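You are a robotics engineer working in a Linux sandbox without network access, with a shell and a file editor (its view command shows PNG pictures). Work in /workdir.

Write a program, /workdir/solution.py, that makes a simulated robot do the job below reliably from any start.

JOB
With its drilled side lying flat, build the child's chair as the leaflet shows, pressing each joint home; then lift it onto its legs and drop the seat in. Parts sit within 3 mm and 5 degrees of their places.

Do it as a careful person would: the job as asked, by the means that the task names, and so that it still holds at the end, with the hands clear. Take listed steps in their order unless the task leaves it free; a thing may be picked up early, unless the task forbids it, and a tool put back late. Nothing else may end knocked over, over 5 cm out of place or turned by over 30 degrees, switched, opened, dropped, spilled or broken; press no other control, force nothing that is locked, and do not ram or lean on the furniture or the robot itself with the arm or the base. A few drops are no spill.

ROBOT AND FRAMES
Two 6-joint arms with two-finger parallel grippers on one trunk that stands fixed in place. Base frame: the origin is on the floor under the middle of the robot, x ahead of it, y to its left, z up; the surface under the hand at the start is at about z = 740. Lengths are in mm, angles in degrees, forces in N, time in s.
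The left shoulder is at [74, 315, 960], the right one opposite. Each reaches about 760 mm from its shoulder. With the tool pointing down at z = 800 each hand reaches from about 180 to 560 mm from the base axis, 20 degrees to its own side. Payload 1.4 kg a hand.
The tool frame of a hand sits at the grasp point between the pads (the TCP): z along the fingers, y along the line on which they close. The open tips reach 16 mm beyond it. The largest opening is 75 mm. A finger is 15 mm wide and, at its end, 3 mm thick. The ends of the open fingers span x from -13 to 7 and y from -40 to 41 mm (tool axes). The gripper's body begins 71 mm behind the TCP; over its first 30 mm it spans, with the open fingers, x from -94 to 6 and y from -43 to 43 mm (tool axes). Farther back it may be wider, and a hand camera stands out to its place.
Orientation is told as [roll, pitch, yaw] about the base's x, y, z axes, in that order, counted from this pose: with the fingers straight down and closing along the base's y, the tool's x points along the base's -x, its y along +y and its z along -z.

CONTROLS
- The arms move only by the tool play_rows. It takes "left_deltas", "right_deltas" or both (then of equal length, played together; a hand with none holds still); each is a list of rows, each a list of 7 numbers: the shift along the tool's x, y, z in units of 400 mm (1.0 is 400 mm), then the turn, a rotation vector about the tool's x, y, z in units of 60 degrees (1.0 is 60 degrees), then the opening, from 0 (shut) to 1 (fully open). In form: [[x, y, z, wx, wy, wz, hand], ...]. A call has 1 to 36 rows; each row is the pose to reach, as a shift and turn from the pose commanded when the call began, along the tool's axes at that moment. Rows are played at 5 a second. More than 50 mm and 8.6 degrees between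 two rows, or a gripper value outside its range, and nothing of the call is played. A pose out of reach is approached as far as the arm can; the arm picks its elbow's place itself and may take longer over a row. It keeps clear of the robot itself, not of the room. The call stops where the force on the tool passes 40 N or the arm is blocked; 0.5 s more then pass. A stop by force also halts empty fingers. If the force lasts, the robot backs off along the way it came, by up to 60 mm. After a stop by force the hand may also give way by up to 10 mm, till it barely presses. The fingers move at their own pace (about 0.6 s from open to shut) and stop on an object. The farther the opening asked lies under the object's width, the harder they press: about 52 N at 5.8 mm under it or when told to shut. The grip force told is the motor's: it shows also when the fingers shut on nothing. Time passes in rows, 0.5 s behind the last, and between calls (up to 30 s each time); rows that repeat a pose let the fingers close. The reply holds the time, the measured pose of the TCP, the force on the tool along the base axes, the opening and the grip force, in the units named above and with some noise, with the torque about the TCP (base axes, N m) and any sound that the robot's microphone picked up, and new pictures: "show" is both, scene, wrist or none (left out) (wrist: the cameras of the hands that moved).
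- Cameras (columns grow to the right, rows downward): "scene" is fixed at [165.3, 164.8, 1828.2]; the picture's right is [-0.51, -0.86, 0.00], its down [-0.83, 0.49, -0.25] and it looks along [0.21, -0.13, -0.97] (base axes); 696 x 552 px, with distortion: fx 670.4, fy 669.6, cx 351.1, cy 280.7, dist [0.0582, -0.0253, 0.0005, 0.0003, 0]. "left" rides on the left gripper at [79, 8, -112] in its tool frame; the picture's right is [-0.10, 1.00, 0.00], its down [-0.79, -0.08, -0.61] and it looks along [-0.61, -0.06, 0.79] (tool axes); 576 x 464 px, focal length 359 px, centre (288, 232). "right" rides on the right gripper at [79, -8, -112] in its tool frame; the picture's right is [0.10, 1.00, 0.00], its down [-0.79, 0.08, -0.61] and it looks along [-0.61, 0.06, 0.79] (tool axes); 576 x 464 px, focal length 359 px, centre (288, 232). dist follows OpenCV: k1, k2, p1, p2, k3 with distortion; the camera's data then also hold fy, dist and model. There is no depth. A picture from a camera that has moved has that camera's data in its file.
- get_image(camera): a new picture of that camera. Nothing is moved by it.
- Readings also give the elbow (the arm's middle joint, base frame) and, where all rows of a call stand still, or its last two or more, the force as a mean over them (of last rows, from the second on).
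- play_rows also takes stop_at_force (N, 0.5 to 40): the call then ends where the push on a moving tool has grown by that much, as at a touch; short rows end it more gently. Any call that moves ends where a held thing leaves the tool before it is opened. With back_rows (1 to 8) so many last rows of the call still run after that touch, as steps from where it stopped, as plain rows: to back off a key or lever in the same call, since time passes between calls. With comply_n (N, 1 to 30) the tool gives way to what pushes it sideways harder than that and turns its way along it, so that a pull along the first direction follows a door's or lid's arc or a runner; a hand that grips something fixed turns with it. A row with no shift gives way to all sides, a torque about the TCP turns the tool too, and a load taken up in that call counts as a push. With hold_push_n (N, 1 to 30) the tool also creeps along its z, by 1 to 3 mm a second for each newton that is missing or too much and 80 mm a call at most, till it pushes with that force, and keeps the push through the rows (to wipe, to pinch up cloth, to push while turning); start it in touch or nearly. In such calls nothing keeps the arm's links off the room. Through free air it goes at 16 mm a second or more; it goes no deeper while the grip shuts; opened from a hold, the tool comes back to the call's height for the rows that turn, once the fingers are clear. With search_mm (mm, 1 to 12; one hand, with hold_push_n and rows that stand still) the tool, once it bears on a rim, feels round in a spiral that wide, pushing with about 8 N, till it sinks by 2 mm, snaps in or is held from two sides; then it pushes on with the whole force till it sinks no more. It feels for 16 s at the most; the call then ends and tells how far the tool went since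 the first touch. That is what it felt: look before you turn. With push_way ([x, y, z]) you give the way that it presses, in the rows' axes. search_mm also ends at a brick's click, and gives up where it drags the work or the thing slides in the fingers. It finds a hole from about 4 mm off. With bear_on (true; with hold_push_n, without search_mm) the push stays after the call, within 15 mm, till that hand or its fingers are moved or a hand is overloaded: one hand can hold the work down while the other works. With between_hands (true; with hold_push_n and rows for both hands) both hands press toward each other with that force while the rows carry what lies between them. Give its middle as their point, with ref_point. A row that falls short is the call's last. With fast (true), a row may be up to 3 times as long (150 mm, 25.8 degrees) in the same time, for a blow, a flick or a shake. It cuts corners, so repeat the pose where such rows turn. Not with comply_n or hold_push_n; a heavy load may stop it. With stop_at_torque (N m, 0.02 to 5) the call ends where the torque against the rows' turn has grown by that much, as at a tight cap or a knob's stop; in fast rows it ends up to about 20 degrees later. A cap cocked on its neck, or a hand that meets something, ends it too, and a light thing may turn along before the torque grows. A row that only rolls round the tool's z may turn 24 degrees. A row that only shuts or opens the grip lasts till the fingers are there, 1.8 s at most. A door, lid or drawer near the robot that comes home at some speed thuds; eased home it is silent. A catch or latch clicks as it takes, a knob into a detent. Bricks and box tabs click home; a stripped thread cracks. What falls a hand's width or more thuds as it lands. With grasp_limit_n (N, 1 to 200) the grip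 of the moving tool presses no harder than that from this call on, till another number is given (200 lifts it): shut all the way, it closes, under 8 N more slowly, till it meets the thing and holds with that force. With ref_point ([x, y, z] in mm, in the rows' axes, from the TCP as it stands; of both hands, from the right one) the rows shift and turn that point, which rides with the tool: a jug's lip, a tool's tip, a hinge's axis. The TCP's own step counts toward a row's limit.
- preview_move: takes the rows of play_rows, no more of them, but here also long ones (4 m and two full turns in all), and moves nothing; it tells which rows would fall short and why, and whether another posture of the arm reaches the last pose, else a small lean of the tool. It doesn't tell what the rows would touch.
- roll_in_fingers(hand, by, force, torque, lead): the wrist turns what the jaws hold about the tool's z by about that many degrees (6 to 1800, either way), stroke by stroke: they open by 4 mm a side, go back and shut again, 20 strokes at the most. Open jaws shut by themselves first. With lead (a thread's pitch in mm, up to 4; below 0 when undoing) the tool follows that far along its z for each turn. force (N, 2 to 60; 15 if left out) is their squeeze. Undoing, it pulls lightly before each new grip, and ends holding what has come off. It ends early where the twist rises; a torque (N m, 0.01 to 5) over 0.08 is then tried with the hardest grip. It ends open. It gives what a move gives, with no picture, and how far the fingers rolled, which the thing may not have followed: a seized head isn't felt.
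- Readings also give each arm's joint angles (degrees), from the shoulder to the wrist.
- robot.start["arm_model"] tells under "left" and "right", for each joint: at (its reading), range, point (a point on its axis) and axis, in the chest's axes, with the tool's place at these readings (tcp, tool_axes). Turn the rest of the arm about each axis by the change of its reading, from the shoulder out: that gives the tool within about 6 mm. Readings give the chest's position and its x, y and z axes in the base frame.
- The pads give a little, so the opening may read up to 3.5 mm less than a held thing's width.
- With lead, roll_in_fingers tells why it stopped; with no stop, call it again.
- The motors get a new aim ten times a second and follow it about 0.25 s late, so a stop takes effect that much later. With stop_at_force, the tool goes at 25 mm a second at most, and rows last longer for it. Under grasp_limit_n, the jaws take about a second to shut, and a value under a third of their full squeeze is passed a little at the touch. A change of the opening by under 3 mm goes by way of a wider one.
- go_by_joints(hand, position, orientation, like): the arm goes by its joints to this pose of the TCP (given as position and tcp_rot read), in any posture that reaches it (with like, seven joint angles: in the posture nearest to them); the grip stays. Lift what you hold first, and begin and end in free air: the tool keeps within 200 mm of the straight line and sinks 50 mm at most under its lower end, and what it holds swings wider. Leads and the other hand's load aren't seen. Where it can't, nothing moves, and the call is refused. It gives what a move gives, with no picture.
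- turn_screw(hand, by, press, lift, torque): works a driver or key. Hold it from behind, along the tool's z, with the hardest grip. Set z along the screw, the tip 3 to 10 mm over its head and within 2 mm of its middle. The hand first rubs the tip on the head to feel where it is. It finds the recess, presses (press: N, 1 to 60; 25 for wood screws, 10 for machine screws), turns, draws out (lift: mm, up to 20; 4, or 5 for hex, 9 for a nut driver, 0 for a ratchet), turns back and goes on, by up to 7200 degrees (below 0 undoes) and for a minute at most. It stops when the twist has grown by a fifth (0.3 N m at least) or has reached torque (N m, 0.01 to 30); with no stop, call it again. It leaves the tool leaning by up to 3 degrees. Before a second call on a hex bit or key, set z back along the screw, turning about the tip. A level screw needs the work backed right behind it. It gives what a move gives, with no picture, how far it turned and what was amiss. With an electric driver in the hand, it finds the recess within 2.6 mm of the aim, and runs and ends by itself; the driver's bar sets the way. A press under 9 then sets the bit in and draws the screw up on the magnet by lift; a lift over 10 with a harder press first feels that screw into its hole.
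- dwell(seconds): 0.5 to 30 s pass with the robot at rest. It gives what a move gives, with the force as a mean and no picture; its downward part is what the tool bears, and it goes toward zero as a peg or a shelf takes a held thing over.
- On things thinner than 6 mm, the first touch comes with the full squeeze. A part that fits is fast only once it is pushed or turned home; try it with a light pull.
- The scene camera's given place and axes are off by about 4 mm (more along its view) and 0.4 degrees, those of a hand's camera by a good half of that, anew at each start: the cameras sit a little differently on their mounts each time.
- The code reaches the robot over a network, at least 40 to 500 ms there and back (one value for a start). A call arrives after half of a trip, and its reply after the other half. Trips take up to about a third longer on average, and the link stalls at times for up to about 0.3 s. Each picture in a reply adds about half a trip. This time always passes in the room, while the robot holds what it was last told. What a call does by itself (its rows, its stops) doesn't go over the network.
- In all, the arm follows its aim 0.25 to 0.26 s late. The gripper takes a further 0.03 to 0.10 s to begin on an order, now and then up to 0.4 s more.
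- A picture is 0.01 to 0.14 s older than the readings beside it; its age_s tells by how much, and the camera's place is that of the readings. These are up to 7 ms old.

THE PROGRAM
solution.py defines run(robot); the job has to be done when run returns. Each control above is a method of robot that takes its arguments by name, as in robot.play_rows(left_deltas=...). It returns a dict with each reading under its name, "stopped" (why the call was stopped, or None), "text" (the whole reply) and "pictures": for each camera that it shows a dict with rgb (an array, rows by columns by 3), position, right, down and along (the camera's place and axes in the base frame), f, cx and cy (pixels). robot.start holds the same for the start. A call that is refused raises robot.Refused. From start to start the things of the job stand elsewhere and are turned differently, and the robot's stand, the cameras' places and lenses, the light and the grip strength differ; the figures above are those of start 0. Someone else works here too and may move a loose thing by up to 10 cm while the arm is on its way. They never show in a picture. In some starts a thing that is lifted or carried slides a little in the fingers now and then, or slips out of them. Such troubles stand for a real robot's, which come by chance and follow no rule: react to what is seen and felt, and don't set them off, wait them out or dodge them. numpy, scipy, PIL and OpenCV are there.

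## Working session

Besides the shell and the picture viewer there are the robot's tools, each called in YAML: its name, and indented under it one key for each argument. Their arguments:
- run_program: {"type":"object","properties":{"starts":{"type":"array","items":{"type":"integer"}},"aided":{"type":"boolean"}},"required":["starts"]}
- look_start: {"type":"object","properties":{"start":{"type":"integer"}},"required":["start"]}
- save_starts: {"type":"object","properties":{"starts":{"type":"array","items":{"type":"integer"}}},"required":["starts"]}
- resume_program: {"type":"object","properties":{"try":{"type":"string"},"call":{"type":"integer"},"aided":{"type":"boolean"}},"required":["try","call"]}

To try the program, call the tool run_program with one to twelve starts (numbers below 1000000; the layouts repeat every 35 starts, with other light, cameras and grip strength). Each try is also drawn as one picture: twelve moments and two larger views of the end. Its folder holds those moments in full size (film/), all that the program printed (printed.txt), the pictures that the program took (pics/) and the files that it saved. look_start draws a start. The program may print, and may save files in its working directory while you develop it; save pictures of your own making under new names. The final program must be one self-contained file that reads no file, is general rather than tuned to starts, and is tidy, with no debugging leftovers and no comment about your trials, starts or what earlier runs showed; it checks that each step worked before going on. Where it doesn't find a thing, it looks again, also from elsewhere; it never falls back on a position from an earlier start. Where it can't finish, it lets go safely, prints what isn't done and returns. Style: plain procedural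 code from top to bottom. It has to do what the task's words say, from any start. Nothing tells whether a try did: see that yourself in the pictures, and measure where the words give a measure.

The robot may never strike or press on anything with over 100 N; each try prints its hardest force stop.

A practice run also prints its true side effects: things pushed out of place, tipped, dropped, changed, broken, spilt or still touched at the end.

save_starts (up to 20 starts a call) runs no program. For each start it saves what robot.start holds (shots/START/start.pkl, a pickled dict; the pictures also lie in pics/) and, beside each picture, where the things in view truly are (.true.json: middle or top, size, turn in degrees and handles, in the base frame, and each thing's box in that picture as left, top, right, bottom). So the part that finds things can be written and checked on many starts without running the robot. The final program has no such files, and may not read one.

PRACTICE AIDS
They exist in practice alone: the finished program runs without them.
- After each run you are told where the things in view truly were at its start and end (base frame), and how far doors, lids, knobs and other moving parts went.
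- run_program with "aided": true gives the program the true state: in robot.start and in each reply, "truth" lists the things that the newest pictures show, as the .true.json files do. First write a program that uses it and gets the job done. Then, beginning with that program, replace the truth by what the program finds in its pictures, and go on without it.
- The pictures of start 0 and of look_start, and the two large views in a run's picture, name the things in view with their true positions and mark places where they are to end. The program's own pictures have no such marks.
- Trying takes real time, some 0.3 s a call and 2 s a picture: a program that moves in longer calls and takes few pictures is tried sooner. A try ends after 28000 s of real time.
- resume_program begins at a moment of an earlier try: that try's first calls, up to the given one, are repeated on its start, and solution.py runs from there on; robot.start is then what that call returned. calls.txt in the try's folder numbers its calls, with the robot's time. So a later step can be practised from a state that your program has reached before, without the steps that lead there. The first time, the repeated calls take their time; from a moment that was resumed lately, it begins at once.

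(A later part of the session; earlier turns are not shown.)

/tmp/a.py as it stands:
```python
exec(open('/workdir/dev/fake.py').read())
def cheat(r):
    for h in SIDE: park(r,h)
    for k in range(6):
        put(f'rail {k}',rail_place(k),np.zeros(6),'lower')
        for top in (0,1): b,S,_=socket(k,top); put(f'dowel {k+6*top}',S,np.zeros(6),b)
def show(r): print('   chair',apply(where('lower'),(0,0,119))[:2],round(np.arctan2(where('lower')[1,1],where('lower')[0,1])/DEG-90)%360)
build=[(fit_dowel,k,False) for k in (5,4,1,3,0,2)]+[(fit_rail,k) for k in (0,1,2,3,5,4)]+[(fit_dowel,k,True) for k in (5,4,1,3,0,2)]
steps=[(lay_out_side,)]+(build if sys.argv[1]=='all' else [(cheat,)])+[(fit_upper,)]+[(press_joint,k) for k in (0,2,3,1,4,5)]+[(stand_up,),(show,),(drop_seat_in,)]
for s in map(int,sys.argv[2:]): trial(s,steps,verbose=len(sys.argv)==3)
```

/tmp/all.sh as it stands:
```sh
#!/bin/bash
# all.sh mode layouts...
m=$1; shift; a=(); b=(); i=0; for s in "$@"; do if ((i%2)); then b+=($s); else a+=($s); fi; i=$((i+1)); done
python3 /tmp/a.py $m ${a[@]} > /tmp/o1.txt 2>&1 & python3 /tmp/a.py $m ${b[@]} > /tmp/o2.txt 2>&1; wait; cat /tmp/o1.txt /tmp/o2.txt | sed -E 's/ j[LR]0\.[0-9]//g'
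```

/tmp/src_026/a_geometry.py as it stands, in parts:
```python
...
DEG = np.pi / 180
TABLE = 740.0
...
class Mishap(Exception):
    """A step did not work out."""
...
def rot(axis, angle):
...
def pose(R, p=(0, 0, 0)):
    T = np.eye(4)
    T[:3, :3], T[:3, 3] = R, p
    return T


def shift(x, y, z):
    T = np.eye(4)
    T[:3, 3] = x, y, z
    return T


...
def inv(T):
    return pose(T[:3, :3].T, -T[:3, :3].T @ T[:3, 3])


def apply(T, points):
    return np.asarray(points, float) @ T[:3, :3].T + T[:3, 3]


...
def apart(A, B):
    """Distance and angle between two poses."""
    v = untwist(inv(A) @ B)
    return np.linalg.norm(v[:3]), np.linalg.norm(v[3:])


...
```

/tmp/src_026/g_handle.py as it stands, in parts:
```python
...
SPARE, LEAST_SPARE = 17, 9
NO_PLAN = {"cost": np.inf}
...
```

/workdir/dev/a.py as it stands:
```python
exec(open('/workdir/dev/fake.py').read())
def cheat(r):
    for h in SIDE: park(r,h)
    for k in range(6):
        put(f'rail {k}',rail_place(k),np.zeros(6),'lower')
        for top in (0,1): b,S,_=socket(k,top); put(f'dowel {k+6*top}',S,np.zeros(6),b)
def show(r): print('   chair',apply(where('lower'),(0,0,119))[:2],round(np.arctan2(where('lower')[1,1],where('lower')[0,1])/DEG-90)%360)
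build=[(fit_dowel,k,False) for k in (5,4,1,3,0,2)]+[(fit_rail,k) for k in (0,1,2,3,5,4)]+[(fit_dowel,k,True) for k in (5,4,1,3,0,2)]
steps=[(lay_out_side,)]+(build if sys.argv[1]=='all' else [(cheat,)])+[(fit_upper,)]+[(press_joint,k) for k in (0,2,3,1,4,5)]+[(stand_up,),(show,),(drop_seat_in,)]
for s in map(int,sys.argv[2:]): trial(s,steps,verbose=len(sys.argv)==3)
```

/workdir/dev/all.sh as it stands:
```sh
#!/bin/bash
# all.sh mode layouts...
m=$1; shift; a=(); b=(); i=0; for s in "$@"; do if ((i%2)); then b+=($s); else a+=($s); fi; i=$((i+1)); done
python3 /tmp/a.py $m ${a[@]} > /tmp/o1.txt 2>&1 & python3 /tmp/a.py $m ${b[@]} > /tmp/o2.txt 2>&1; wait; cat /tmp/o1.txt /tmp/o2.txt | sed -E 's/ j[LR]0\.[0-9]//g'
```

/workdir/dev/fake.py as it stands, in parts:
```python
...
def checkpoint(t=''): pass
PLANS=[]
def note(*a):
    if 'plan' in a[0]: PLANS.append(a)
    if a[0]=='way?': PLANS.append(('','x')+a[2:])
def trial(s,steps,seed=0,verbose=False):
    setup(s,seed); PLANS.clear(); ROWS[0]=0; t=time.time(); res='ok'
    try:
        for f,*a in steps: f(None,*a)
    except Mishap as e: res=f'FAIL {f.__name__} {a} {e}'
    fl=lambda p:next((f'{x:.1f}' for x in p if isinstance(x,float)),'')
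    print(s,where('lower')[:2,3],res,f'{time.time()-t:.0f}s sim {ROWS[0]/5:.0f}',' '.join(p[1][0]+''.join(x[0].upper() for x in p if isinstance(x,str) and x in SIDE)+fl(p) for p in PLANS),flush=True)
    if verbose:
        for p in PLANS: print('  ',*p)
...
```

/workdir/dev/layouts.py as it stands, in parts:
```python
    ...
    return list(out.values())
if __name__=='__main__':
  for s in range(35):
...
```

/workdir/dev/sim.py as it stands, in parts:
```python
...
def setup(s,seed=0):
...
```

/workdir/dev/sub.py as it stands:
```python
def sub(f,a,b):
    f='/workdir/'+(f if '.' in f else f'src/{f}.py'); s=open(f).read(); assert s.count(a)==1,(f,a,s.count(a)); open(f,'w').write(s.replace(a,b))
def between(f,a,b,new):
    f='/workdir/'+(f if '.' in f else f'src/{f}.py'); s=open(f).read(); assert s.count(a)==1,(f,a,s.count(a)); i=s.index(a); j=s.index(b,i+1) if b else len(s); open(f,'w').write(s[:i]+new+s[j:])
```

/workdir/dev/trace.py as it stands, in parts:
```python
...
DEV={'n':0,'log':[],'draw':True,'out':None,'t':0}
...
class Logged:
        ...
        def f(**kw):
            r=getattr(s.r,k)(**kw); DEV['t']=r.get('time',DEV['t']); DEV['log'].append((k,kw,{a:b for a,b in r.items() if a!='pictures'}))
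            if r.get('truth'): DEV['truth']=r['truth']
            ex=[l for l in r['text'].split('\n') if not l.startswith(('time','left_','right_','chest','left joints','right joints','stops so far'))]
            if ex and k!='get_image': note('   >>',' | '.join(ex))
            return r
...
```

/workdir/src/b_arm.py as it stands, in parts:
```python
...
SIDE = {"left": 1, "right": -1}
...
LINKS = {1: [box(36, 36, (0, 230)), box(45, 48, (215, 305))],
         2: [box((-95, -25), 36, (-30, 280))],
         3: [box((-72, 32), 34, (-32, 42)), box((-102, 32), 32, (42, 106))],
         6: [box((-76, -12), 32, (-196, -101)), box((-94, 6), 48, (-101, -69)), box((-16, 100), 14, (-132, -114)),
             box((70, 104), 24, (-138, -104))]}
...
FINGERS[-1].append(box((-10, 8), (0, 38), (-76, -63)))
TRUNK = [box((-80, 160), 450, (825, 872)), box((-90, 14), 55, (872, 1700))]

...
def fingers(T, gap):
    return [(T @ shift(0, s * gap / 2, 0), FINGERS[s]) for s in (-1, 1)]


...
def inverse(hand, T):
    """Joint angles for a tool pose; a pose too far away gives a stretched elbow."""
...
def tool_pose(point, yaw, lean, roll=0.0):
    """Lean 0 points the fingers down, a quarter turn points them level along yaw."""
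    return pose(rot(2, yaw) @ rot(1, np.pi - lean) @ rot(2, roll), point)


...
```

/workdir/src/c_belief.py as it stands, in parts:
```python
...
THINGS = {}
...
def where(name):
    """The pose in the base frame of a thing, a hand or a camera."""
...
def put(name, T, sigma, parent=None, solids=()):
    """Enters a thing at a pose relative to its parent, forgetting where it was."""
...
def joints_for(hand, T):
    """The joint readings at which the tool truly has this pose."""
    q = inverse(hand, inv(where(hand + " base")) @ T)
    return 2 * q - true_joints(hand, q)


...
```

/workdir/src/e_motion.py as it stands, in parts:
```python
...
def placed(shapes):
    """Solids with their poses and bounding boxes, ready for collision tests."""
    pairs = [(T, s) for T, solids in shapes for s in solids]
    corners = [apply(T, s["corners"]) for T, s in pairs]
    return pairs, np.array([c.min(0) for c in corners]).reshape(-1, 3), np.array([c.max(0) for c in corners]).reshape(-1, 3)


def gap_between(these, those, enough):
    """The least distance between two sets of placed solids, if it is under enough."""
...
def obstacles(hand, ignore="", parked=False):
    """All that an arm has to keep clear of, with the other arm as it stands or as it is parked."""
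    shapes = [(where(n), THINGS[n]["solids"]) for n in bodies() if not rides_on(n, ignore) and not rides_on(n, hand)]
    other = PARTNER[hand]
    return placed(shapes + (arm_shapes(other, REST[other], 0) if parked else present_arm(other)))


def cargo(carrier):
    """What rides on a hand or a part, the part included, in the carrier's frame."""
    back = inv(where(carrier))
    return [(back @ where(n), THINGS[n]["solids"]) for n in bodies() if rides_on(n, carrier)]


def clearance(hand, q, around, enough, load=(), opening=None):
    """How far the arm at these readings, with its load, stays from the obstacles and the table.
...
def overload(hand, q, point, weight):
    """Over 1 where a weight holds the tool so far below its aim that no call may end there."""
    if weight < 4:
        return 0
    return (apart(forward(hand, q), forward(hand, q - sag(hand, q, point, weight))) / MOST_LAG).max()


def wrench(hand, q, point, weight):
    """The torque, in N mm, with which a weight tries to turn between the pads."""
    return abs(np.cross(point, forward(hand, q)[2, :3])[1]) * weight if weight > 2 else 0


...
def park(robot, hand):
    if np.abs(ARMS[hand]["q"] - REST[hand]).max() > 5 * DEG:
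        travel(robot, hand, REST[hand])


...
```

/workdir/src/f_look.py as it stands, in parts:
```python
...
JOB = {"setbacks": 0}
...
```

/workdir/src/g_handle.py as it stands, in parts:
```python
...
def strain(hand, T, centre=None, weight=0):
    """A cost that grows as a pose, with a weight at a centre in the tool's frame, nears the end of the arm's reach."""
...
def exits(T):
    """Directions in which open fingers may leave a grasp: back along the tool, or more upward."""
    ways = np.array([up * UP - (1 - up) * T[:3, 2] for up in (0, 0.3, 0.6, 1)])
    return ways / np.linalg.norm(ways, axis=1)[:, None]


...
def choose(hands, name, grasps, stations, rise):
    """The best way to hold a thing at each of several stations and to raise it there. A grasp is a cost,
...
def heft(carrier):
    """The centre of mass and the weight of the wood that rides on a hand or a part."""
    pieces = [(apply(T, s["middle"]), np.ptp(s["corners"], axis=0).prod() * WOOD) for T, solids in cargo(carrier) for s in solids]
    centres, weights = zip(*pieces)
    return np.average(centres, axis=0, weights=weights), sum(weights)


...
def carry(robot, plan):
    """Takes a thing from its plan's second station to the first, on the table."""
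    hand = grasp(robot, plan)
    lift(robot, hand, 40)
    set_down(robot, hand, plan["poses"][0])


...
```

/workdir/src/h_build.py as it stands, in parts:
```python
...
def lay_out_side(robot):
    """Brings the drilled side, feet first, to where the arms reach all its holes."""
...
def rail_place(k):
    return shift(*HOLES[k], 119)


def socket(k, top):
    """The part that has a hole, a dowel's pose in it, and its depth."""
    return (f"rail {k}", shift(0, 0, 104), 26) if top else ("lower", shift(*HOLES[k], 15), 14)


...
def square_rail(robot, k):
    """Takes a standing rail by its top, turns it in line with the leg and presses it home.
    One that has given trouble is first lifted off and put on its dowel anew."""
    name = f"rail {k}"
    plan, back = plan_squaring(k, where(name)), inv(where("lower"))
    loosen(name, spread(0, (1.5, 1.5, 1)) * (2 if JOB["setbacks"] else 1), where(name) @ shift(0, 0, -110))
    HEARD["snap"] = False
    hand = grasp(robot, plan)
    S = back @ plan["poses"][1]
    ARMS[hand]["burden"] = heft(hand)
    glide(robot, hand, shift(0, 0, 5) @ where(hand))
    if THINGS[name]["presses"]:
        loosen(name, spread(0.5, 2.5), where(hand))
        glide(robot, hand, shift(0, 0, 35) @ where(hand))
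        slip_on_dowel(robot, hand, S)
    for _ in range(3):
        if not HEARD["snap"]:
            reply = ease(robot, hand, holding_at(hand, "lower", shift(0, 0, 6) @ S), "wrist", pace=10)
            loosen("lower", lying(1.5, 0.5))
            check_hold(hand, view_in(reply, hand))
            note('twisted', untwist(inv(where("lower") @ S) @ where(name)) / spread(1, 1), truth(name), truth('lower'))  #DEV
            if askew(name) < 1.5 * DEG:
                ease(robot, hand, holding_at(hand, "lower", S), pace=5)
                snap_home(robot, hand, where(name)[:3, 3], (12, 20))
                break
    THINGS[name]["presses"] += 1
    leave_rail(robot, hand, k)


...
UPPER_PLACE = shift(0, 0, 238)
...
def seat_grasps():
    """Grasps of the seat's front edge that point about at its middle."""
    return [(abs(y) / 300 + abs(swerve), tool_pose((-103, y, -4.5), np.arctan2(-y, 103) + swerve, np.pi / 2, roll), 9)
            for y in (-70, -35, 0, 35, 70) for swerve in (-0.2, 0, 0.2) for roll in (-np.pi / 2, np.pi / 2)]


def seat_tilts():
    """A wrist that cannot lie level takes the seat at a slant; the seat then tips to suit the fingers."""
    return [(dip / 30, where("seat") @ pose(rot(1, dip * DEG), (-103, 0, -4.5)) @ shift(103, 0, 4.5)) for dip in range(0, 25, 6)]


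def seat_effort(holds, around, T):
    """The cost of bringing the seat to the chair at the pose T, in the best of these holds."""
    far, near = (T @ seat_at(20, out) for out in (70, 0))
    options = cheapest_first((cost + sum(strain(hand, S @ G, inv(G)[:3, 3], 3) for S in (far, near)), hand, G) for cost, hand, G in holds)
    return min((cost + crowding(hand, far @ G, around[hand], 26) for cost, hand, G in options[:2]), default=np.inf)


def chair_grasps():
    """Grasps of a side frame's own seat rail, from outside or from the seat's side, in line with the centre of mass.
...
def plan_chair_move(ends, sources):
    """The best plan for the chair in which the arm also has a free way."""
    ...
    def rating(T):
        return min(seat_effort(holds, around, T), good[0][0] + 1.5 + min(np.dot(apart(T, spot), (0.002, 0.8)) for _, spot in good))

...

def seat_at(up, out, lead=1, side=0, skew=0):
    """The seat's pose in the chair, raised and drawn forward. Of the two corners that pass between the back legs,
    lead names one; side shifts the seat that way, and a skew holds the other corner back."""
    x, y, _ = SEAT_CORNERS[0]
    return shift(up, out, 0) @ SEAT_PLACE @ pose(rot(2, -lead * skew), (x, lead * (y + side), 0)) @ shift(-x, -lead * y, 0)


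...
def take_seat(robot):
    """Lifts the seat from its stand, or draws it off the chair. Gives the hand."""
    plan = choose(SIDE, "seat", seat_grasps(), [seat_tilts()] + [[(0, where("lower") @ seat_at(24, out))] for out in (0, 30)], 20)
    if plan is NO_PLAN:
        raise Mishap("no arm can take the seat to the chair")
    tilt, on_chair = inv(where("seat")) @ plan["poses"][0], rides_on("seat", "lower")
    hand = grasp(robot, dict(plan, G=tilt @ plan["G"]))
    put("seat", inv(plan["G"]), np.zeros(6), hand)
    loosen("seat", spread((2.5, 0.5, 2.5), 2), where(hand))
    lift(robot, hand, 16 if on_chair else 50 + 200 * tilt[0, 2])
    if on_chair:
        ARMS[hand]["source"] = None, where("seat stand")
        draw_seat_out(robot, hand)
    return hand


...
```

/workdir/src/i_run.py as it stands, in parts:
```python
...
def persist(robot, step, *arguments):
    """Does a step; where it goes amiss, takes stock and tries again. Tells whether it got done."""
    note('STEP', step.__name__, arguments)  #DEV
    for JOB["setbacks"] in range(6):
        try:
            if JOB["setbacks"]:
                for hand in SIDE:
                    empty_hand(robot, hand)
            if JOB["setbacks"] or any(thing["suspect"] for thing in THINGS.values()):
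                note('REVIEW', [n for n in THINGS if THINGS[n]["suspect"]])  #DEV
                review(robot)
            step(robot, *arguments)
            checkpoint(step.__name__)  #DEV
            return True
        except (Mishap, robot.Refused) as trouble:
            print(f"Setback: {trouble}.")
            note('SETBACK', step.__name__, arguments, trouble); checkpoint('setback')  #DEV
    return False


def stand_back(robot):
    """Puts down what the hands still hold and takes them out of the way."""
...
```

```bash
cd /workdir; cat > /tmp/b.py <<'F'
import sys; sys.argv=['','end']
exec(open('/tmp/a.py').read())
setup(4,0)
for f,*a in steps[:3]: f(None,*a)
for h in SIDE: park(None,h)
put('lower',pose(rot(2, 90 * DEG) @ rot(1, -np.pi / 2), (450, 240, TABLE + 200)) @ shift(0, 0, -119),np.zeros(6)); show(None)
around=obstacles('right','seat',parked=True)
for c,G,w in seat_grasps():
    out=[]
    for T in [seat_tilts()[0][1]]+[where('lower')@seat_at(24,o) for o in (0,30,70)]:
        P=T@G; q=joints_for('right',P)
        away=next((shift(*way*50)@P for way in exits(P) if strain('right',shift(*way*50)@P)<1),None)
        out.append((round(float(strain('right',P)),1),round(float(strain('right',shift(0,0,20)@P,inv(G)[:3,3],3)),1),int(clearance('right',q,around,22,opening=26)),None if away is None else int(clearance('right',joints_for('right',away),around,22,opening=26))))
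    if out[1][0]<9: print(G[:3,3],out,q/DEG)
print(choose(SIDE, "seat", seat_grasps(), [seat_tilts()] + [[(0, where("lower") @ seat_at(24, out))] for out in (0, 30)], 20)['cost'])
F
python3 /tmp/b.py
```

```text
   chair [450. 240.] 90
[-103.  -70.   -4.] [(inf, inf, -1, None), (0.0, 0.0, 16, 22), (0.0, 0.0, 20, 18), (0.0, 0.0, 20, -1)] [ 84.  46. 108. -63.  63. -92.]
[-103.  -70.   -4.] [(inf, inf, -1, 22), (0.1, 0.1, 10, 22), (0.2, 0.1, 20, 22), (0.2, 0.2, 22, 20)] [ 77.  36. 129. -75.  56.  88.]
[-103.  -70.   -4.] [(inf, inf, -1, None), (0.0, 0.0, 15, 22), (0.0, 0.0, 20, 22), (0.0, 0.0, 22, -1)] [ 82.  42. 118. -68.  50. -92.]
[-103.  -70.   -4.] [(0.5, 0.5, 16, 16), (0.2, 0.2, -1, 22), (0.2, 0.2, 21, 22), (0.3, 0.3, 22, 22)] [ 73.  34. 134. -77.  40.  88.]
[-103.  -70.   -4.] [(inf, inf, -1, None), (0.1, 0.1, 14, 20), (0.1, 0.1, 20, 22), (0.1, 0.1, 22, 20)] [ 80.  38. 125. -72.  36. -92.]
[-103.  -70.   -4.] [(0.6, 0.6, 16, 22), (0.2, 0.2, -1, 22), (0.3, 0.3, 21, 22), (0.4, 0.3, 22, 22)] [ 68.  33. 136. -78.  24.  88.]
[-103.  -35.   -4.] [(inf, inf, -1, None), (0.1, 0.1, 15, 12), (0.2, 0.2, 20, -1), (0.4, 0.4, -1, -1)] [ 85.  60.  80. -49.  79. -92.]
[-103.  -35.   -4.] [(inf, inf, -1, None), (0.0, 0.0, 15, 22), (0.1, 0.1, 20, 14), (0.3, 0.3, 18, -1)] [ 82.  45. 109. -64.  77.  88.]
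[-103.  -35.   -4.] [(inf, inf, -1, None), (0.0, 0.0, 16, 22), (0.0, 0.0, 19, 10), (0.0, 0.0, 9, -1)] [ 85.  53.  93. -55.  68. -92.]
[-103.  -35.   -4.] [(inf, inf, -1, None), (0.0, 0.0, 14, 22), (0.0, 0.0, 20, 21), (0.0, 0.0, 20, -1)] [ 80.  42. 118. -68.  63.  88.]
[-103.  -35.   -4.] [(inf, inf, -1, None), (0.0, 0.0, 15, 22), (0.0, 0.0, 20, 21), (0.0, 0.0, 21, -1)] [ 84.  48. 104. -61.  55. -92.]
[-103.  -35.   -4.] [(inf, inf, -1, 22), (0.0, 0.0, 10, 22), (0.1, 0.1, 21, 22), (0.1, 0.1, 22, 22)] [ 76.  39. 124. -71.  47.  88.]
[-103.    0.   -4.] [(inf, inf, -1, None), (0.5, 0.5, 16, -1), (0.6, 0.6, -1, -1), (inf, inf, -1, None)] [ 85.  74.  50. -33.  87. -92.]
[-103.    0.   -4.] [(inf, inf, -1, None), (0.4, 0.4, 16, 22), (0.5, 0.5, 21, 20), (inf, inf, 12, None)] [ 84.  54.  92. -55.  86.  88.]
[-103.    0.   -4.] [(inf, inf, -1, None), (0.0, 0.0, 16, -1), (0.1, 0.1, 13, -1), (0.2, 0.2, -1, -1)] [ 85.  64.  70. -43.  75. -92.]
[-103.    0.   -4.] [(inf, inf, -1, None), (0.0, 0.0, 15, 22), (0.0, 0.0, 20, -1), (0.1, 0.1, -1, -1)] [ 82.  49. 102. -60.  72.  88.]
0.9557265801021744
```

```bash
cd /workdir; cat > /tmp/ed.py <<'F'
exec(open('/workdir/dev/sub.py').read())
between('h_build','''    for _ in range(3):
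        note('chair', ''','def seat_at(','''    for _ in range(4):
        now, will_do = where("lower"), plan_seat() is not NO_PLAN
        note('chair', apply(now, (0, 0, 119))[:2], np.arctan2(*now[1::-1, 1]) / DEG // 1, rating(now), will_do)  #DEV
        limit = rating(now) - (1 if will_do else 0.2 - 0.4 * JOB["setbacks"])
        plan = plan_chair_move([(cost, T) for cost, T in station if cost < limit and np.dot(apart(T, now), (1, 200)) > 50], [(0, now)])
        if plan is NO_PLAN:
            break
        carry(robot, plan)
        checkpoint('chair set down')  #DEV
    if plan_seat() is NO_PLAN:
        raise Mishap("the chair stands where no arm can bring the seat")


''')
sub('h_build','''    plan = choose(SIDE, "seat", seat_grasps(), [seat_tilts()] + [[(0, where("lower") @ seat_at(24, out))] for out in (0, 30)], 20)
''','''    plan = plan_seat()
''')
sub('h_build','def seat_effort(','''def plan_seat():
    return choose(SIDE, "seat", seat_grasps(), [seat_tilts()] + [[(0, where("lower") @ seat_at(24, out))] for out in (0, 30)], 20)


def seat_effort(''')
F
python3 /tmp/ed.py; cat > /tmp/b.py <<'F'
import sys; sys.argv=['','end']
exec(open('/tmp/a.py').read())
setup(4,0)
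for f,*a in steps[:3]: f(None,*a)
for h in SIDE: park(None,h)
put('lower',pose(rot(2, 240 * DEG) @ rot(1, -np.pi / 2), (450, -80, TABLE + 200)) @ shift(0, 0, -119),np.zeros(6)); show(None)
load=placed(cargo('lower')); c,w=heft('lower'); print(c,w)
gs=chair_grasps()+[(0.5, pose(rot(1, np.pi / 2), (-26, -26, z)) @ tool_pose((0, 0, 0), np.pi / 2, -lean * DEG), 15) for z in (0.5, 238.5) for lean in (20,26,32,36,42,48)]
for cost,G,width in gs:
    P=where('lower')@G
    print(G[:3,3],G[:3,2]*10,G[:3,0]*10,int(gap_between(placed([(G, LINKS[6])]), load, 20)),int(gap_between(placed(fingers(G, width + SPARE)), load, 20)),[(round(float(strain(h,P)),1),round(float(overload(h,inverse(h,P),apply(inv(G),c),w)),2),int(wrench(h,inverse(h,P),apply(inv(G),c),w))) for h in SIDE])
F
python3 /tmp/b.py;  time /tmp/all.sh end 4 22 | grep -v -E "^ +(plan|x )"
```

```text
   chair [450. -80.] 240
[ -9. -34. 119.] 9.217781856
[-28. -34. 238.] [-0.  6. -8.] [-0.  8.  6.] 9 -9 [(0.7, 0.82, 0), (inf, 1.01, 0)]
[-28. -34. 238.] [-0.  5. -8.] [-0.  8.  5.] 17 -7 [(0.5, 0.71, 0), (inf, 1.04, 0)]
[-28. -34. 238.] [-0.  4. -9.] [-0.  9.  4.] 20 -1 [(inf, 0.65, 0), (inf, 1.07, 0)]
[-28. -34. 238.] [ -0.   3. -10.] [-0. 10.  3.] 20 3 [(inf, 0.39, 0), (inf, 1.11, 0)]
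[-28. -34. 238.] [ -0.   1. -10.] [-0. 10.  1.] 20 8 [(inf, 0.44, 0), (inf, 1.14, 0)]
[-28. -34. 238.] [  0.  -0. -10.] [-0. 10. -0.] 20 8 [(inf, 0.48, 0), (inf, 1.19, 0)]
[-28. -34. 238.] [  0.  -1. -10.] [-0. 10. -1.] 20 8 [(inf, 0.51, 0), (inf, 1.24, 0)]
[-28. -34. 238.] [  0.  -3. -10.] [-0. 10. -3.] 20 8 [(inf, 0.56, 0), (inf, 1.29, 0)]
[-28. -34. 238.] [ 0. -4. -9.] [-0.  9. -4.] 20 8 [(inf, 0.62, 0), (inf, 1.35, 0)]
[-28. -34. 238.] [ 0. -5. -8.] [-0.  8. -5.] 20 8 [(inf, 0.69, 0), (inf, 1.41, 0)]
[-28. -34. 238.] [ 0. -6. -8.] [-0.  8. -6.] 3 8 [(inf, 0.75, 0), (inf, 1.47, 0)]
[-28. -34.   0.] [-0. -6.  8.] [-0. -8. -6.] -10 8 [(inf, 1.05, 0), (inf, 0.35, 0)]
[-28. -34.   0.] [-0. -5.  8.] [-0. -8. -5.] 0 8 [(inf, 1.05, 0), (inf, 0.3, 0)]
[-28. -34.   0.] [-0. -4.  9.] [-0. -9. -4.] 13 8 [(inf, 1.03, 0), (inf, 0.26, 0)]
[-28. -34.   0.] [-0. -3. 10.] [ -0. -10.  -3.] 20 8 [(inf, 1.03, 0), (inf, 0.51, 0)]
[-28. -34.   0.] [-0. -1. 10.] [ -0. -10.  -1.] 20 8 [(inf, 1.05, 0), (inf, 0.54, 0)]
[-28. -34.   0.] [ 0.  0. 10.] [ -0. -10.   0.] 20 8 [(inf, 1.07, 0), (inf, 0.59, 0)]
[-28. -34.   0.] [ 0.  1. 10.] [ -0. -10.   1.] 20 8 [(inf, 1.09, 0), (inf, 0.67, 0)]
[-28. -34.   0.] [ 0.  3. 10.] [ -0. -10.   3.] 20 8 [(inf, 1.1, 0), (inf, 0.79, 0)]
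[-28. -34.   0.] [0. 4. 9.] [-0. -9.  4.] 20 8 [(inf, 1.1, 0), (inf, 0.96, 0)]
[-28. -34.   0.] [0. 5. 8.] [-0. -8.  5.] 20 8 [(inf, 1.09, 0), (inf, 1.17, 0)]
[-28. -34.   0.] [0. 6. 8.] [-0. -8.  6.] 20 8 [(inf, 1.06, 0), (inf, 1.41, 0)]
[-28. -34. 238.] [-0. -6. -8.] [-0. -8.  6.] -10 8 [(inf, 0.83, 0), (inf, 1.19, 0)]
[-28. -34. 238.] [-0. -5. -8.] [-0. -8.  5.] 0 8 [(inf, 0.8, 0), (inf, 1.21, 0)]
[-28. -34. 238.] [-0. -4. -9.] [-0. -9.  4.] 13 8 [(inf, 0.76, 0), (inf, 1.24, 0)]
[-28. -34. 238.] [ -0.  -3. -10.] [ -0. -10.   3.] 20 8 [(inf, 0.72, 0), (inf, 1.27, 0)]
[-28. -34. 238.] [ -0.  -1. -10.] [ -0. -10.   1.] 20 8 [(inf, 0.69, 0), (inf, 1.3, 0)]
[-28. -34. 238.] [  0.   0. -10.] [ -0. -10.  -0.] 20 8 [(inf, 0.69, 0), (inf, 1.34, 0)]
[-28. -34. 238.] [  0.   1. -10.] [ -0. -10.  -1.] 20 8 [(inf, 0.68, 0), (inf, 1.38, 0)]
[-28. -34. 238.] [  0.   3. -10.] [ -0. -10.  -3.] 20 8 [(inf, 0.66, 0), (inf, 1.42, 0)]
[-28. -34. 238.] [ 0.  4. -9.] [-0. -9. -4.] 20 8 [(inf, 0.43, 0), (inf, 1.46, 0)]
[-28. -34. 238.] [ 0.  5. -8.] [-0. -8. -5.] 20 8 [(0.4, 0.47, 0), (inf, 1.5, 0)]
[-28. -34. 238.] [ 0.  6. -8.] [-0. -8. -6.] 20 8 [(0.1, 0.52, 0), (inf, 1.52, 0)]
[-28. -34.   0.] [-0.  6.  8.] [-0.  8. -6.] 9 -8 [(inf, 0.4, 0), (inf, 1.51, 0)]
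[-28. -34.   0.] [-0.  5.  8.] [-0.  8. -5.] 17 -6 [(inf, 0.42, 0), (inf, 1.53, 0)]
[-28. -34.   0.] [-0.  4.  9.] [-0.  9. -4.] 20 -1 [(inf, 0.47, 0), (inf, 1.53, 0)]
[-28. -34.   0.] [-0.  3. 10.] [-0. 10. -3.] 20 3 [(inf, 0.53, 0), (inf, 1.49, 0)]
[-28. -34.   0.] [-0.  1. 10.] [-0. 10. -1.] 20 8 [(inf, 0.6, 0), (inf, 1.43, 0)]
[-28. -34.   0.] [ 0.  0. 10.] [-0. 10.  0.] 20 8 [(inf, 0.68, 0), (inf, 1.35, 0)]
[-28. -34.   0.] [ 0. -1. 10.] [-0. 10.  1.] 20 8 [(inf, 0.76, 0), (inf, 1.28, 0)]
[-28. -34.   0.] [ 0. -3. 10.] [-0. 10.  3.] 20 8 [(inf, 0.84, 0), (inf, 1.21, 0)]
[-28. -34.   0.] [ 0. -4.  9.] [-0.  9.  4.] 20 8 [(inf, 0.91, 0), (inf, 0.6, 0)]
[-28. -34.   0.] [ 0. -5.  8.] [-0.  8.  5.] 20 8 [(inf, 0.98, 0), (inf, 0.54, 0)]
[-28. -34.   0.] [ 0. -6.  8.] [-0.  8.  6.] 3 8 [(inf, 1.04, 0), (inf, 0.49, 0)]
[-26. -26.   0.] [-8. -5. -0.] [-5.  8.  0.] 11 8 [(inf, 0.59, 72), (inf, 0.65, 72)]
[-26. -26.   0.] [-8. -6. -0.] [-6.  8.  0.] 9 8 [(inf, 0.63, 72), (inf, 0.64, 72)]
[-26. -26. 238.] [-8. -5. -0.] [-5.  8.  0.] 11 8 [(inf, 0.54, 72), (inf, 0.59, 72)]
[-26. -26. 238.] [-8. -6. -0.] [-6.  8.  0.] 9 8 [(inf, 0.56, 72), (inf, 0.61, 72)]
[-26. -26.   0.] [-9. -3. -0.] [ 3. -9.  0.] -6 8 [(inf, 0.63, 72), (0.4, 0.63, 72)]
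[-26. -26.   0.] [-9. -4. -0.] [ 4. -9.  0.] 4 8 [(inf, 0.68, 72), (0.7, 0.63, 72)]
[-26. -26.   0.] [-8. -5. -0.] [ 5. -8.  0.] -7 6 [(inf, 0.74, 72), (inf, 0.63, 72)]
[-26. -26.   0.] [-8. -6. -0.] [ 6. -8.  0.] -10 6 [(inf, 0.77, 72), (inf, 0.62, 72)]
[-26. -26.   0.] [-7. -7. -0.] [ 7. -7.  0.] -15 6 [(inf, 0.84, 72), (inf, 0.61, 72)]
[-26. -26.   0.] [-7. -7.  0.] [ 7. -7.  0.] -4 6 [(inf, 0.92, 72), (inf, 0.61, 72)]
[-26. -26. 238.] [-9. -3. -0.] [ 3. -9.  0.] -6 8 [(inf, 0.6, 72), (inf, 0.6, 72)]
[-26. -26. 238.] [-9. -4. -0.] [ 4. -9.  0.] 4 8 [(inf, 0.65, 72), (inf, 0.63, 72)]
[-26. -26. 238.] [-8. -5. -0.] [ 5. -8.  0.] -7 6 [(inf, 0.7, 72), (inf, 0.71, 72)]
[-26. -26. 238.] [-8. -6. -0.] [ 6. -8.  0.] -10 6 [(inf, 0.73, 72), (inf, 0.77, 72)]
[-26. -26. 238.] [-7. -7. -0.] [ 7. -7.  0.] -15 6 [(inf, 0.78, 72), (inf, 0.87, 72)]
[-26. -26. 238.] [-7. -7.  0.] [ 7. -7.  0.] -4 6 [(inf, 0.82, 72), (inf, 0.96, 72)]
4 [ 336. -164.] FAIL stand_up [] the chair stands where no arm can bring the seat 44s sim 334 lR1.0 uR1.7 xL4.1 xR0.5 lR0.5 xL4.1 lL4.1 xL5.3 lL5.3
   chair [450.   0.] 75
22 [481. 115.] FAIL drop_seat_in [] the left arm finds no free way 30s sim 346 uL1.7 xL3.0 xL0.5 lL0.5 xL2.9 lL2.9 sR2.7
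real	0m44.240s
user	1m12.184s
sys	0m0.148s
```

```bash
cd /workdir; cat > dev/endsim.py <<'F'
exec(open('/workdir/dev/fake.py').read())
import io
def cheat(r):
    for h in SIDE: park(r,h)
    for k in range(6):
        put(f'rail {k}',rail_place(k),np.zeros(6),'lower')
        for top in (0,1): b,S,_=socket(k,top); put(f'dowel {k+6*top}',S,np.zeros(6),b)
    put('upper',UPPER_PLACE,np.zeros(6),'lower')
def chair(T=None):
    T=where('lower') if T is None else T; return apply(T,(0,0,119))[:2],round(np.arctan2(T[1,1],T[0,1])/DEG-90)%360
def review(r):
    for h in SIDE: park(r,h)
    for t in THINGS.values(): t['suspect']=False
def prep(s,seed):
    global RANDOM
    RANDOM=np.random.default_rng(s); setup(s,seed); lay_out_side(None); cheat(None); PLANS.clear()
if __name__=='__main__':
  for a in sys.argv[1:]:
    seed,s=divmod(int(a),35); t=time.time(); prep(s,seed); o=io.StringIO(); at=where('lower')[:2,3]
    with contextlib.redirect_stdout(o): ok=persist(FAKE,stand_up) and persist(FAKE,drop_seat_in); stand_back(FAKE)
    fl=lambda p:next((f'{x:.1f}' for x in p if isinstance(x,float)),'')
    print(a,s,at,int(JOB['edge']),'ok' if ok else 'FAIL',f'{time.time()-t:.0f}s',*chair(),' '.join(p[1][0]+''.join(x[0].upper() for x in p if isinstance(x,str) and x in SIDE)+fl(p) for p in PLANS if p[1]!='x'),o.getvalue().replace('\n',' ').replace('Setback: ','')[:150],flush=True)
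F
cat > dev/endall.sh <<'F'
#!/bin/bash
echo "$@" | xargs -n 2 -P 2 python3 /workdir/dev/endsim.py 2>&1
F
chmod +x dev/endall.sh; time timeout 570 dev/endall.sh $(seq 0 34) > /tmp/end0.txt; sort -n /tmp/end0.txt
```

```text
0 0 [392.  19.] 150 ok 38s [450.  40.] 105 lL0.5 lR2.0 sR1.8 the left arm finds no free way. 
1 1 [400. -78.] 150 ok 33s [450. 240.] 90 lR2.8 sR1.1 
2 2 [392.  25.] 150 ok 32s [450.  40.] 105 lL0.3 lR2.0 sR1.9 
3 3 [416. -58.] 250 FAIL 107s [510.   0.] 315 lR6.0 the chair stands where no arm can bring the seat. the right arm finds no free way. the right arm finds no free way. the right arm finds no free way. t
4 4 [ 428. -108.] 200 ok 52s [450. 240.] 90 lR0.5 lR1.9 sR1.0 
5 5 [383. -93.] 150 FAIL 158s [383. -93.] 6  no arm gets at the part. no arm gets at the part. no arm gets at the part. no arm gets at the part. no arm gets at the part. no arm gets at the part. 
6 6 [404. -10.] 250 ok 47s [540.  40.] 45 lL1.9 sR1.3 
7 7 [417. -89.] 150 FAIL 214s [360. -40.] 225 lR0.6 lL4.2 lL5.5 the chair stands where no arm can bring the seat. the left arm finds no free way. the left arm finds no free way. the left arm finds no free way. the 
8 8 [ 380. -137.] 200 FAIL 252s [510. -80.] 255 lR0.5 lL4.2 lL4.7 lL5.4 lL5.5 lL5.6 lL5.1 lL6.0 lL5.7 lL6.2 lL5.9 lL5.6 lL6.0 lL5.7 lL5.3 lL6.2 lL5.4 lL6.7 lL6.1 lL5.4 lL5.4 lL6.1 lL5.2 the chair stands where no arm can bring the seat. the chair stands where no arm can bring the seat. the chair stands where no arm can bring the seat. 
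10 10 [ 428. -132.] 250 ok 56s [510. -80.] 60 lR3.2 sR1.9 
11 11 [375.  37.] 150 ok 47s [450. 120.] 105 lL0.4 lR1.5 sR1.3 
real	9m30.013s
user	0m0.004s
sys	0m0.008s
```

```bash
cd /workdir; pkill -f endsim; sed -i 's/box((-90, 14), 55, (872, 1700))/box((-90, -10), 40, (872, 1700))/' src/b_arm.py; sed -i 's/    with contextlib.redirect_stdout(o): ok=/    TRIES=2\n&/' dev/endsim.py; sed -i 's/for JOB\["setbacks"\] in range(6):/for JOB["setbacks"] in range(TRIES):/' src/i_run.py; sed -i 's/^# -* the whole job$/&\n\nTRIES = 6/' src/i_run.py; head -8 src/i_run.py; time timeout 570 dev/endall.sh 3 5 7 8 0 22; python3 -c "
import pickle; s=pickle.load(open('/workdir/shots/0/start.pkl','rb')); print(s['text'][:1500])"
```

```text
# ---------------------------------------------------------------- the whole job

TRIES = 6


def reachable(hand, poses):
    """The first of these poses to which a hand can take what it holds."""
    around = obstacles(hand, parked=True)
3 3 [416. -58.] 250 FAIL 131s [510.   0.] 315 lR6.0 the chair stands where no arm can bring the seat. the right arm finds no free way. While standing back: the right arm finds no free way. 
7 7 [417. -89.] 150 FAIL 192s [360. -40.] 225 lR0.6 lL4.2 lL5.5 the chair stands where no arm can bring the seat. the left arm finds no free way. While standing back: the left arm finds no free way. 
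5 5 [383. -93.] 150 FAIL 75s [383. -93.] 6  no arm gets at the part. no arm gets at the part. 
0 0 [392.  19.] 150 ok 61s [450.  40.] 105 lL0.5 lR2.0 sR1.8 the left arm finds no free way. 
8 8 [ 380. -137.] 200 FAIL 113s [ 420. -200.] 225 lR0.5 lL4.2 lL4.7 lL5.4 lL5.5 lL5.6 lL5.1 the chair stands where no arm can bring the seat. the chair stands where no arm can bring the seat. 
22 22 [422. -29.] 150 ok 49s [420.  40.] 75 lL0.8 lL2.7 sR2.7 
time: 0.0
left_position: [213.7, 513.1, 959.0]
left_tcp_rot: [0.9, 0.1, 0.1]
left_force: [-0.1, -0.4, -0.2]
left_ft_torque: [0.02, 0.01, 0.0]
left_finger_gap: 74.9
left_grip_force: 0.0
left_joint angles: [-46.7, 3.7, 0.0, 105.6, 70.1, 90.7, -46.7]
left_elbow: [85.1, 327.1, 1223.1]
right_position: [266.4, -61.8, 959.2]
right_tcp_rot: [0.1, -0.4, 0.2]
right_force: [0.3, 0.3, 0.3]
right_ft_torque: [-0.05, -0.01, 0.02]
right_finger_gap: 74.9
right_grip_force: 0.0
right_joint angles: [43.7, 16.0, 0.0, 91.0, 72.7, 90.2, 43.5]
right_elbow: [126.9, -236.0, 1213.9]
chest position: [-0.0, -0.1, 959.8]
chest axes: [[1.0, 0.0, 0.0], [0.0, 1.0, 0.0], [0.0, 0.0, 1.0]]
real	5m18.175s
user	9m43.935s
sys	0m0.538s
```

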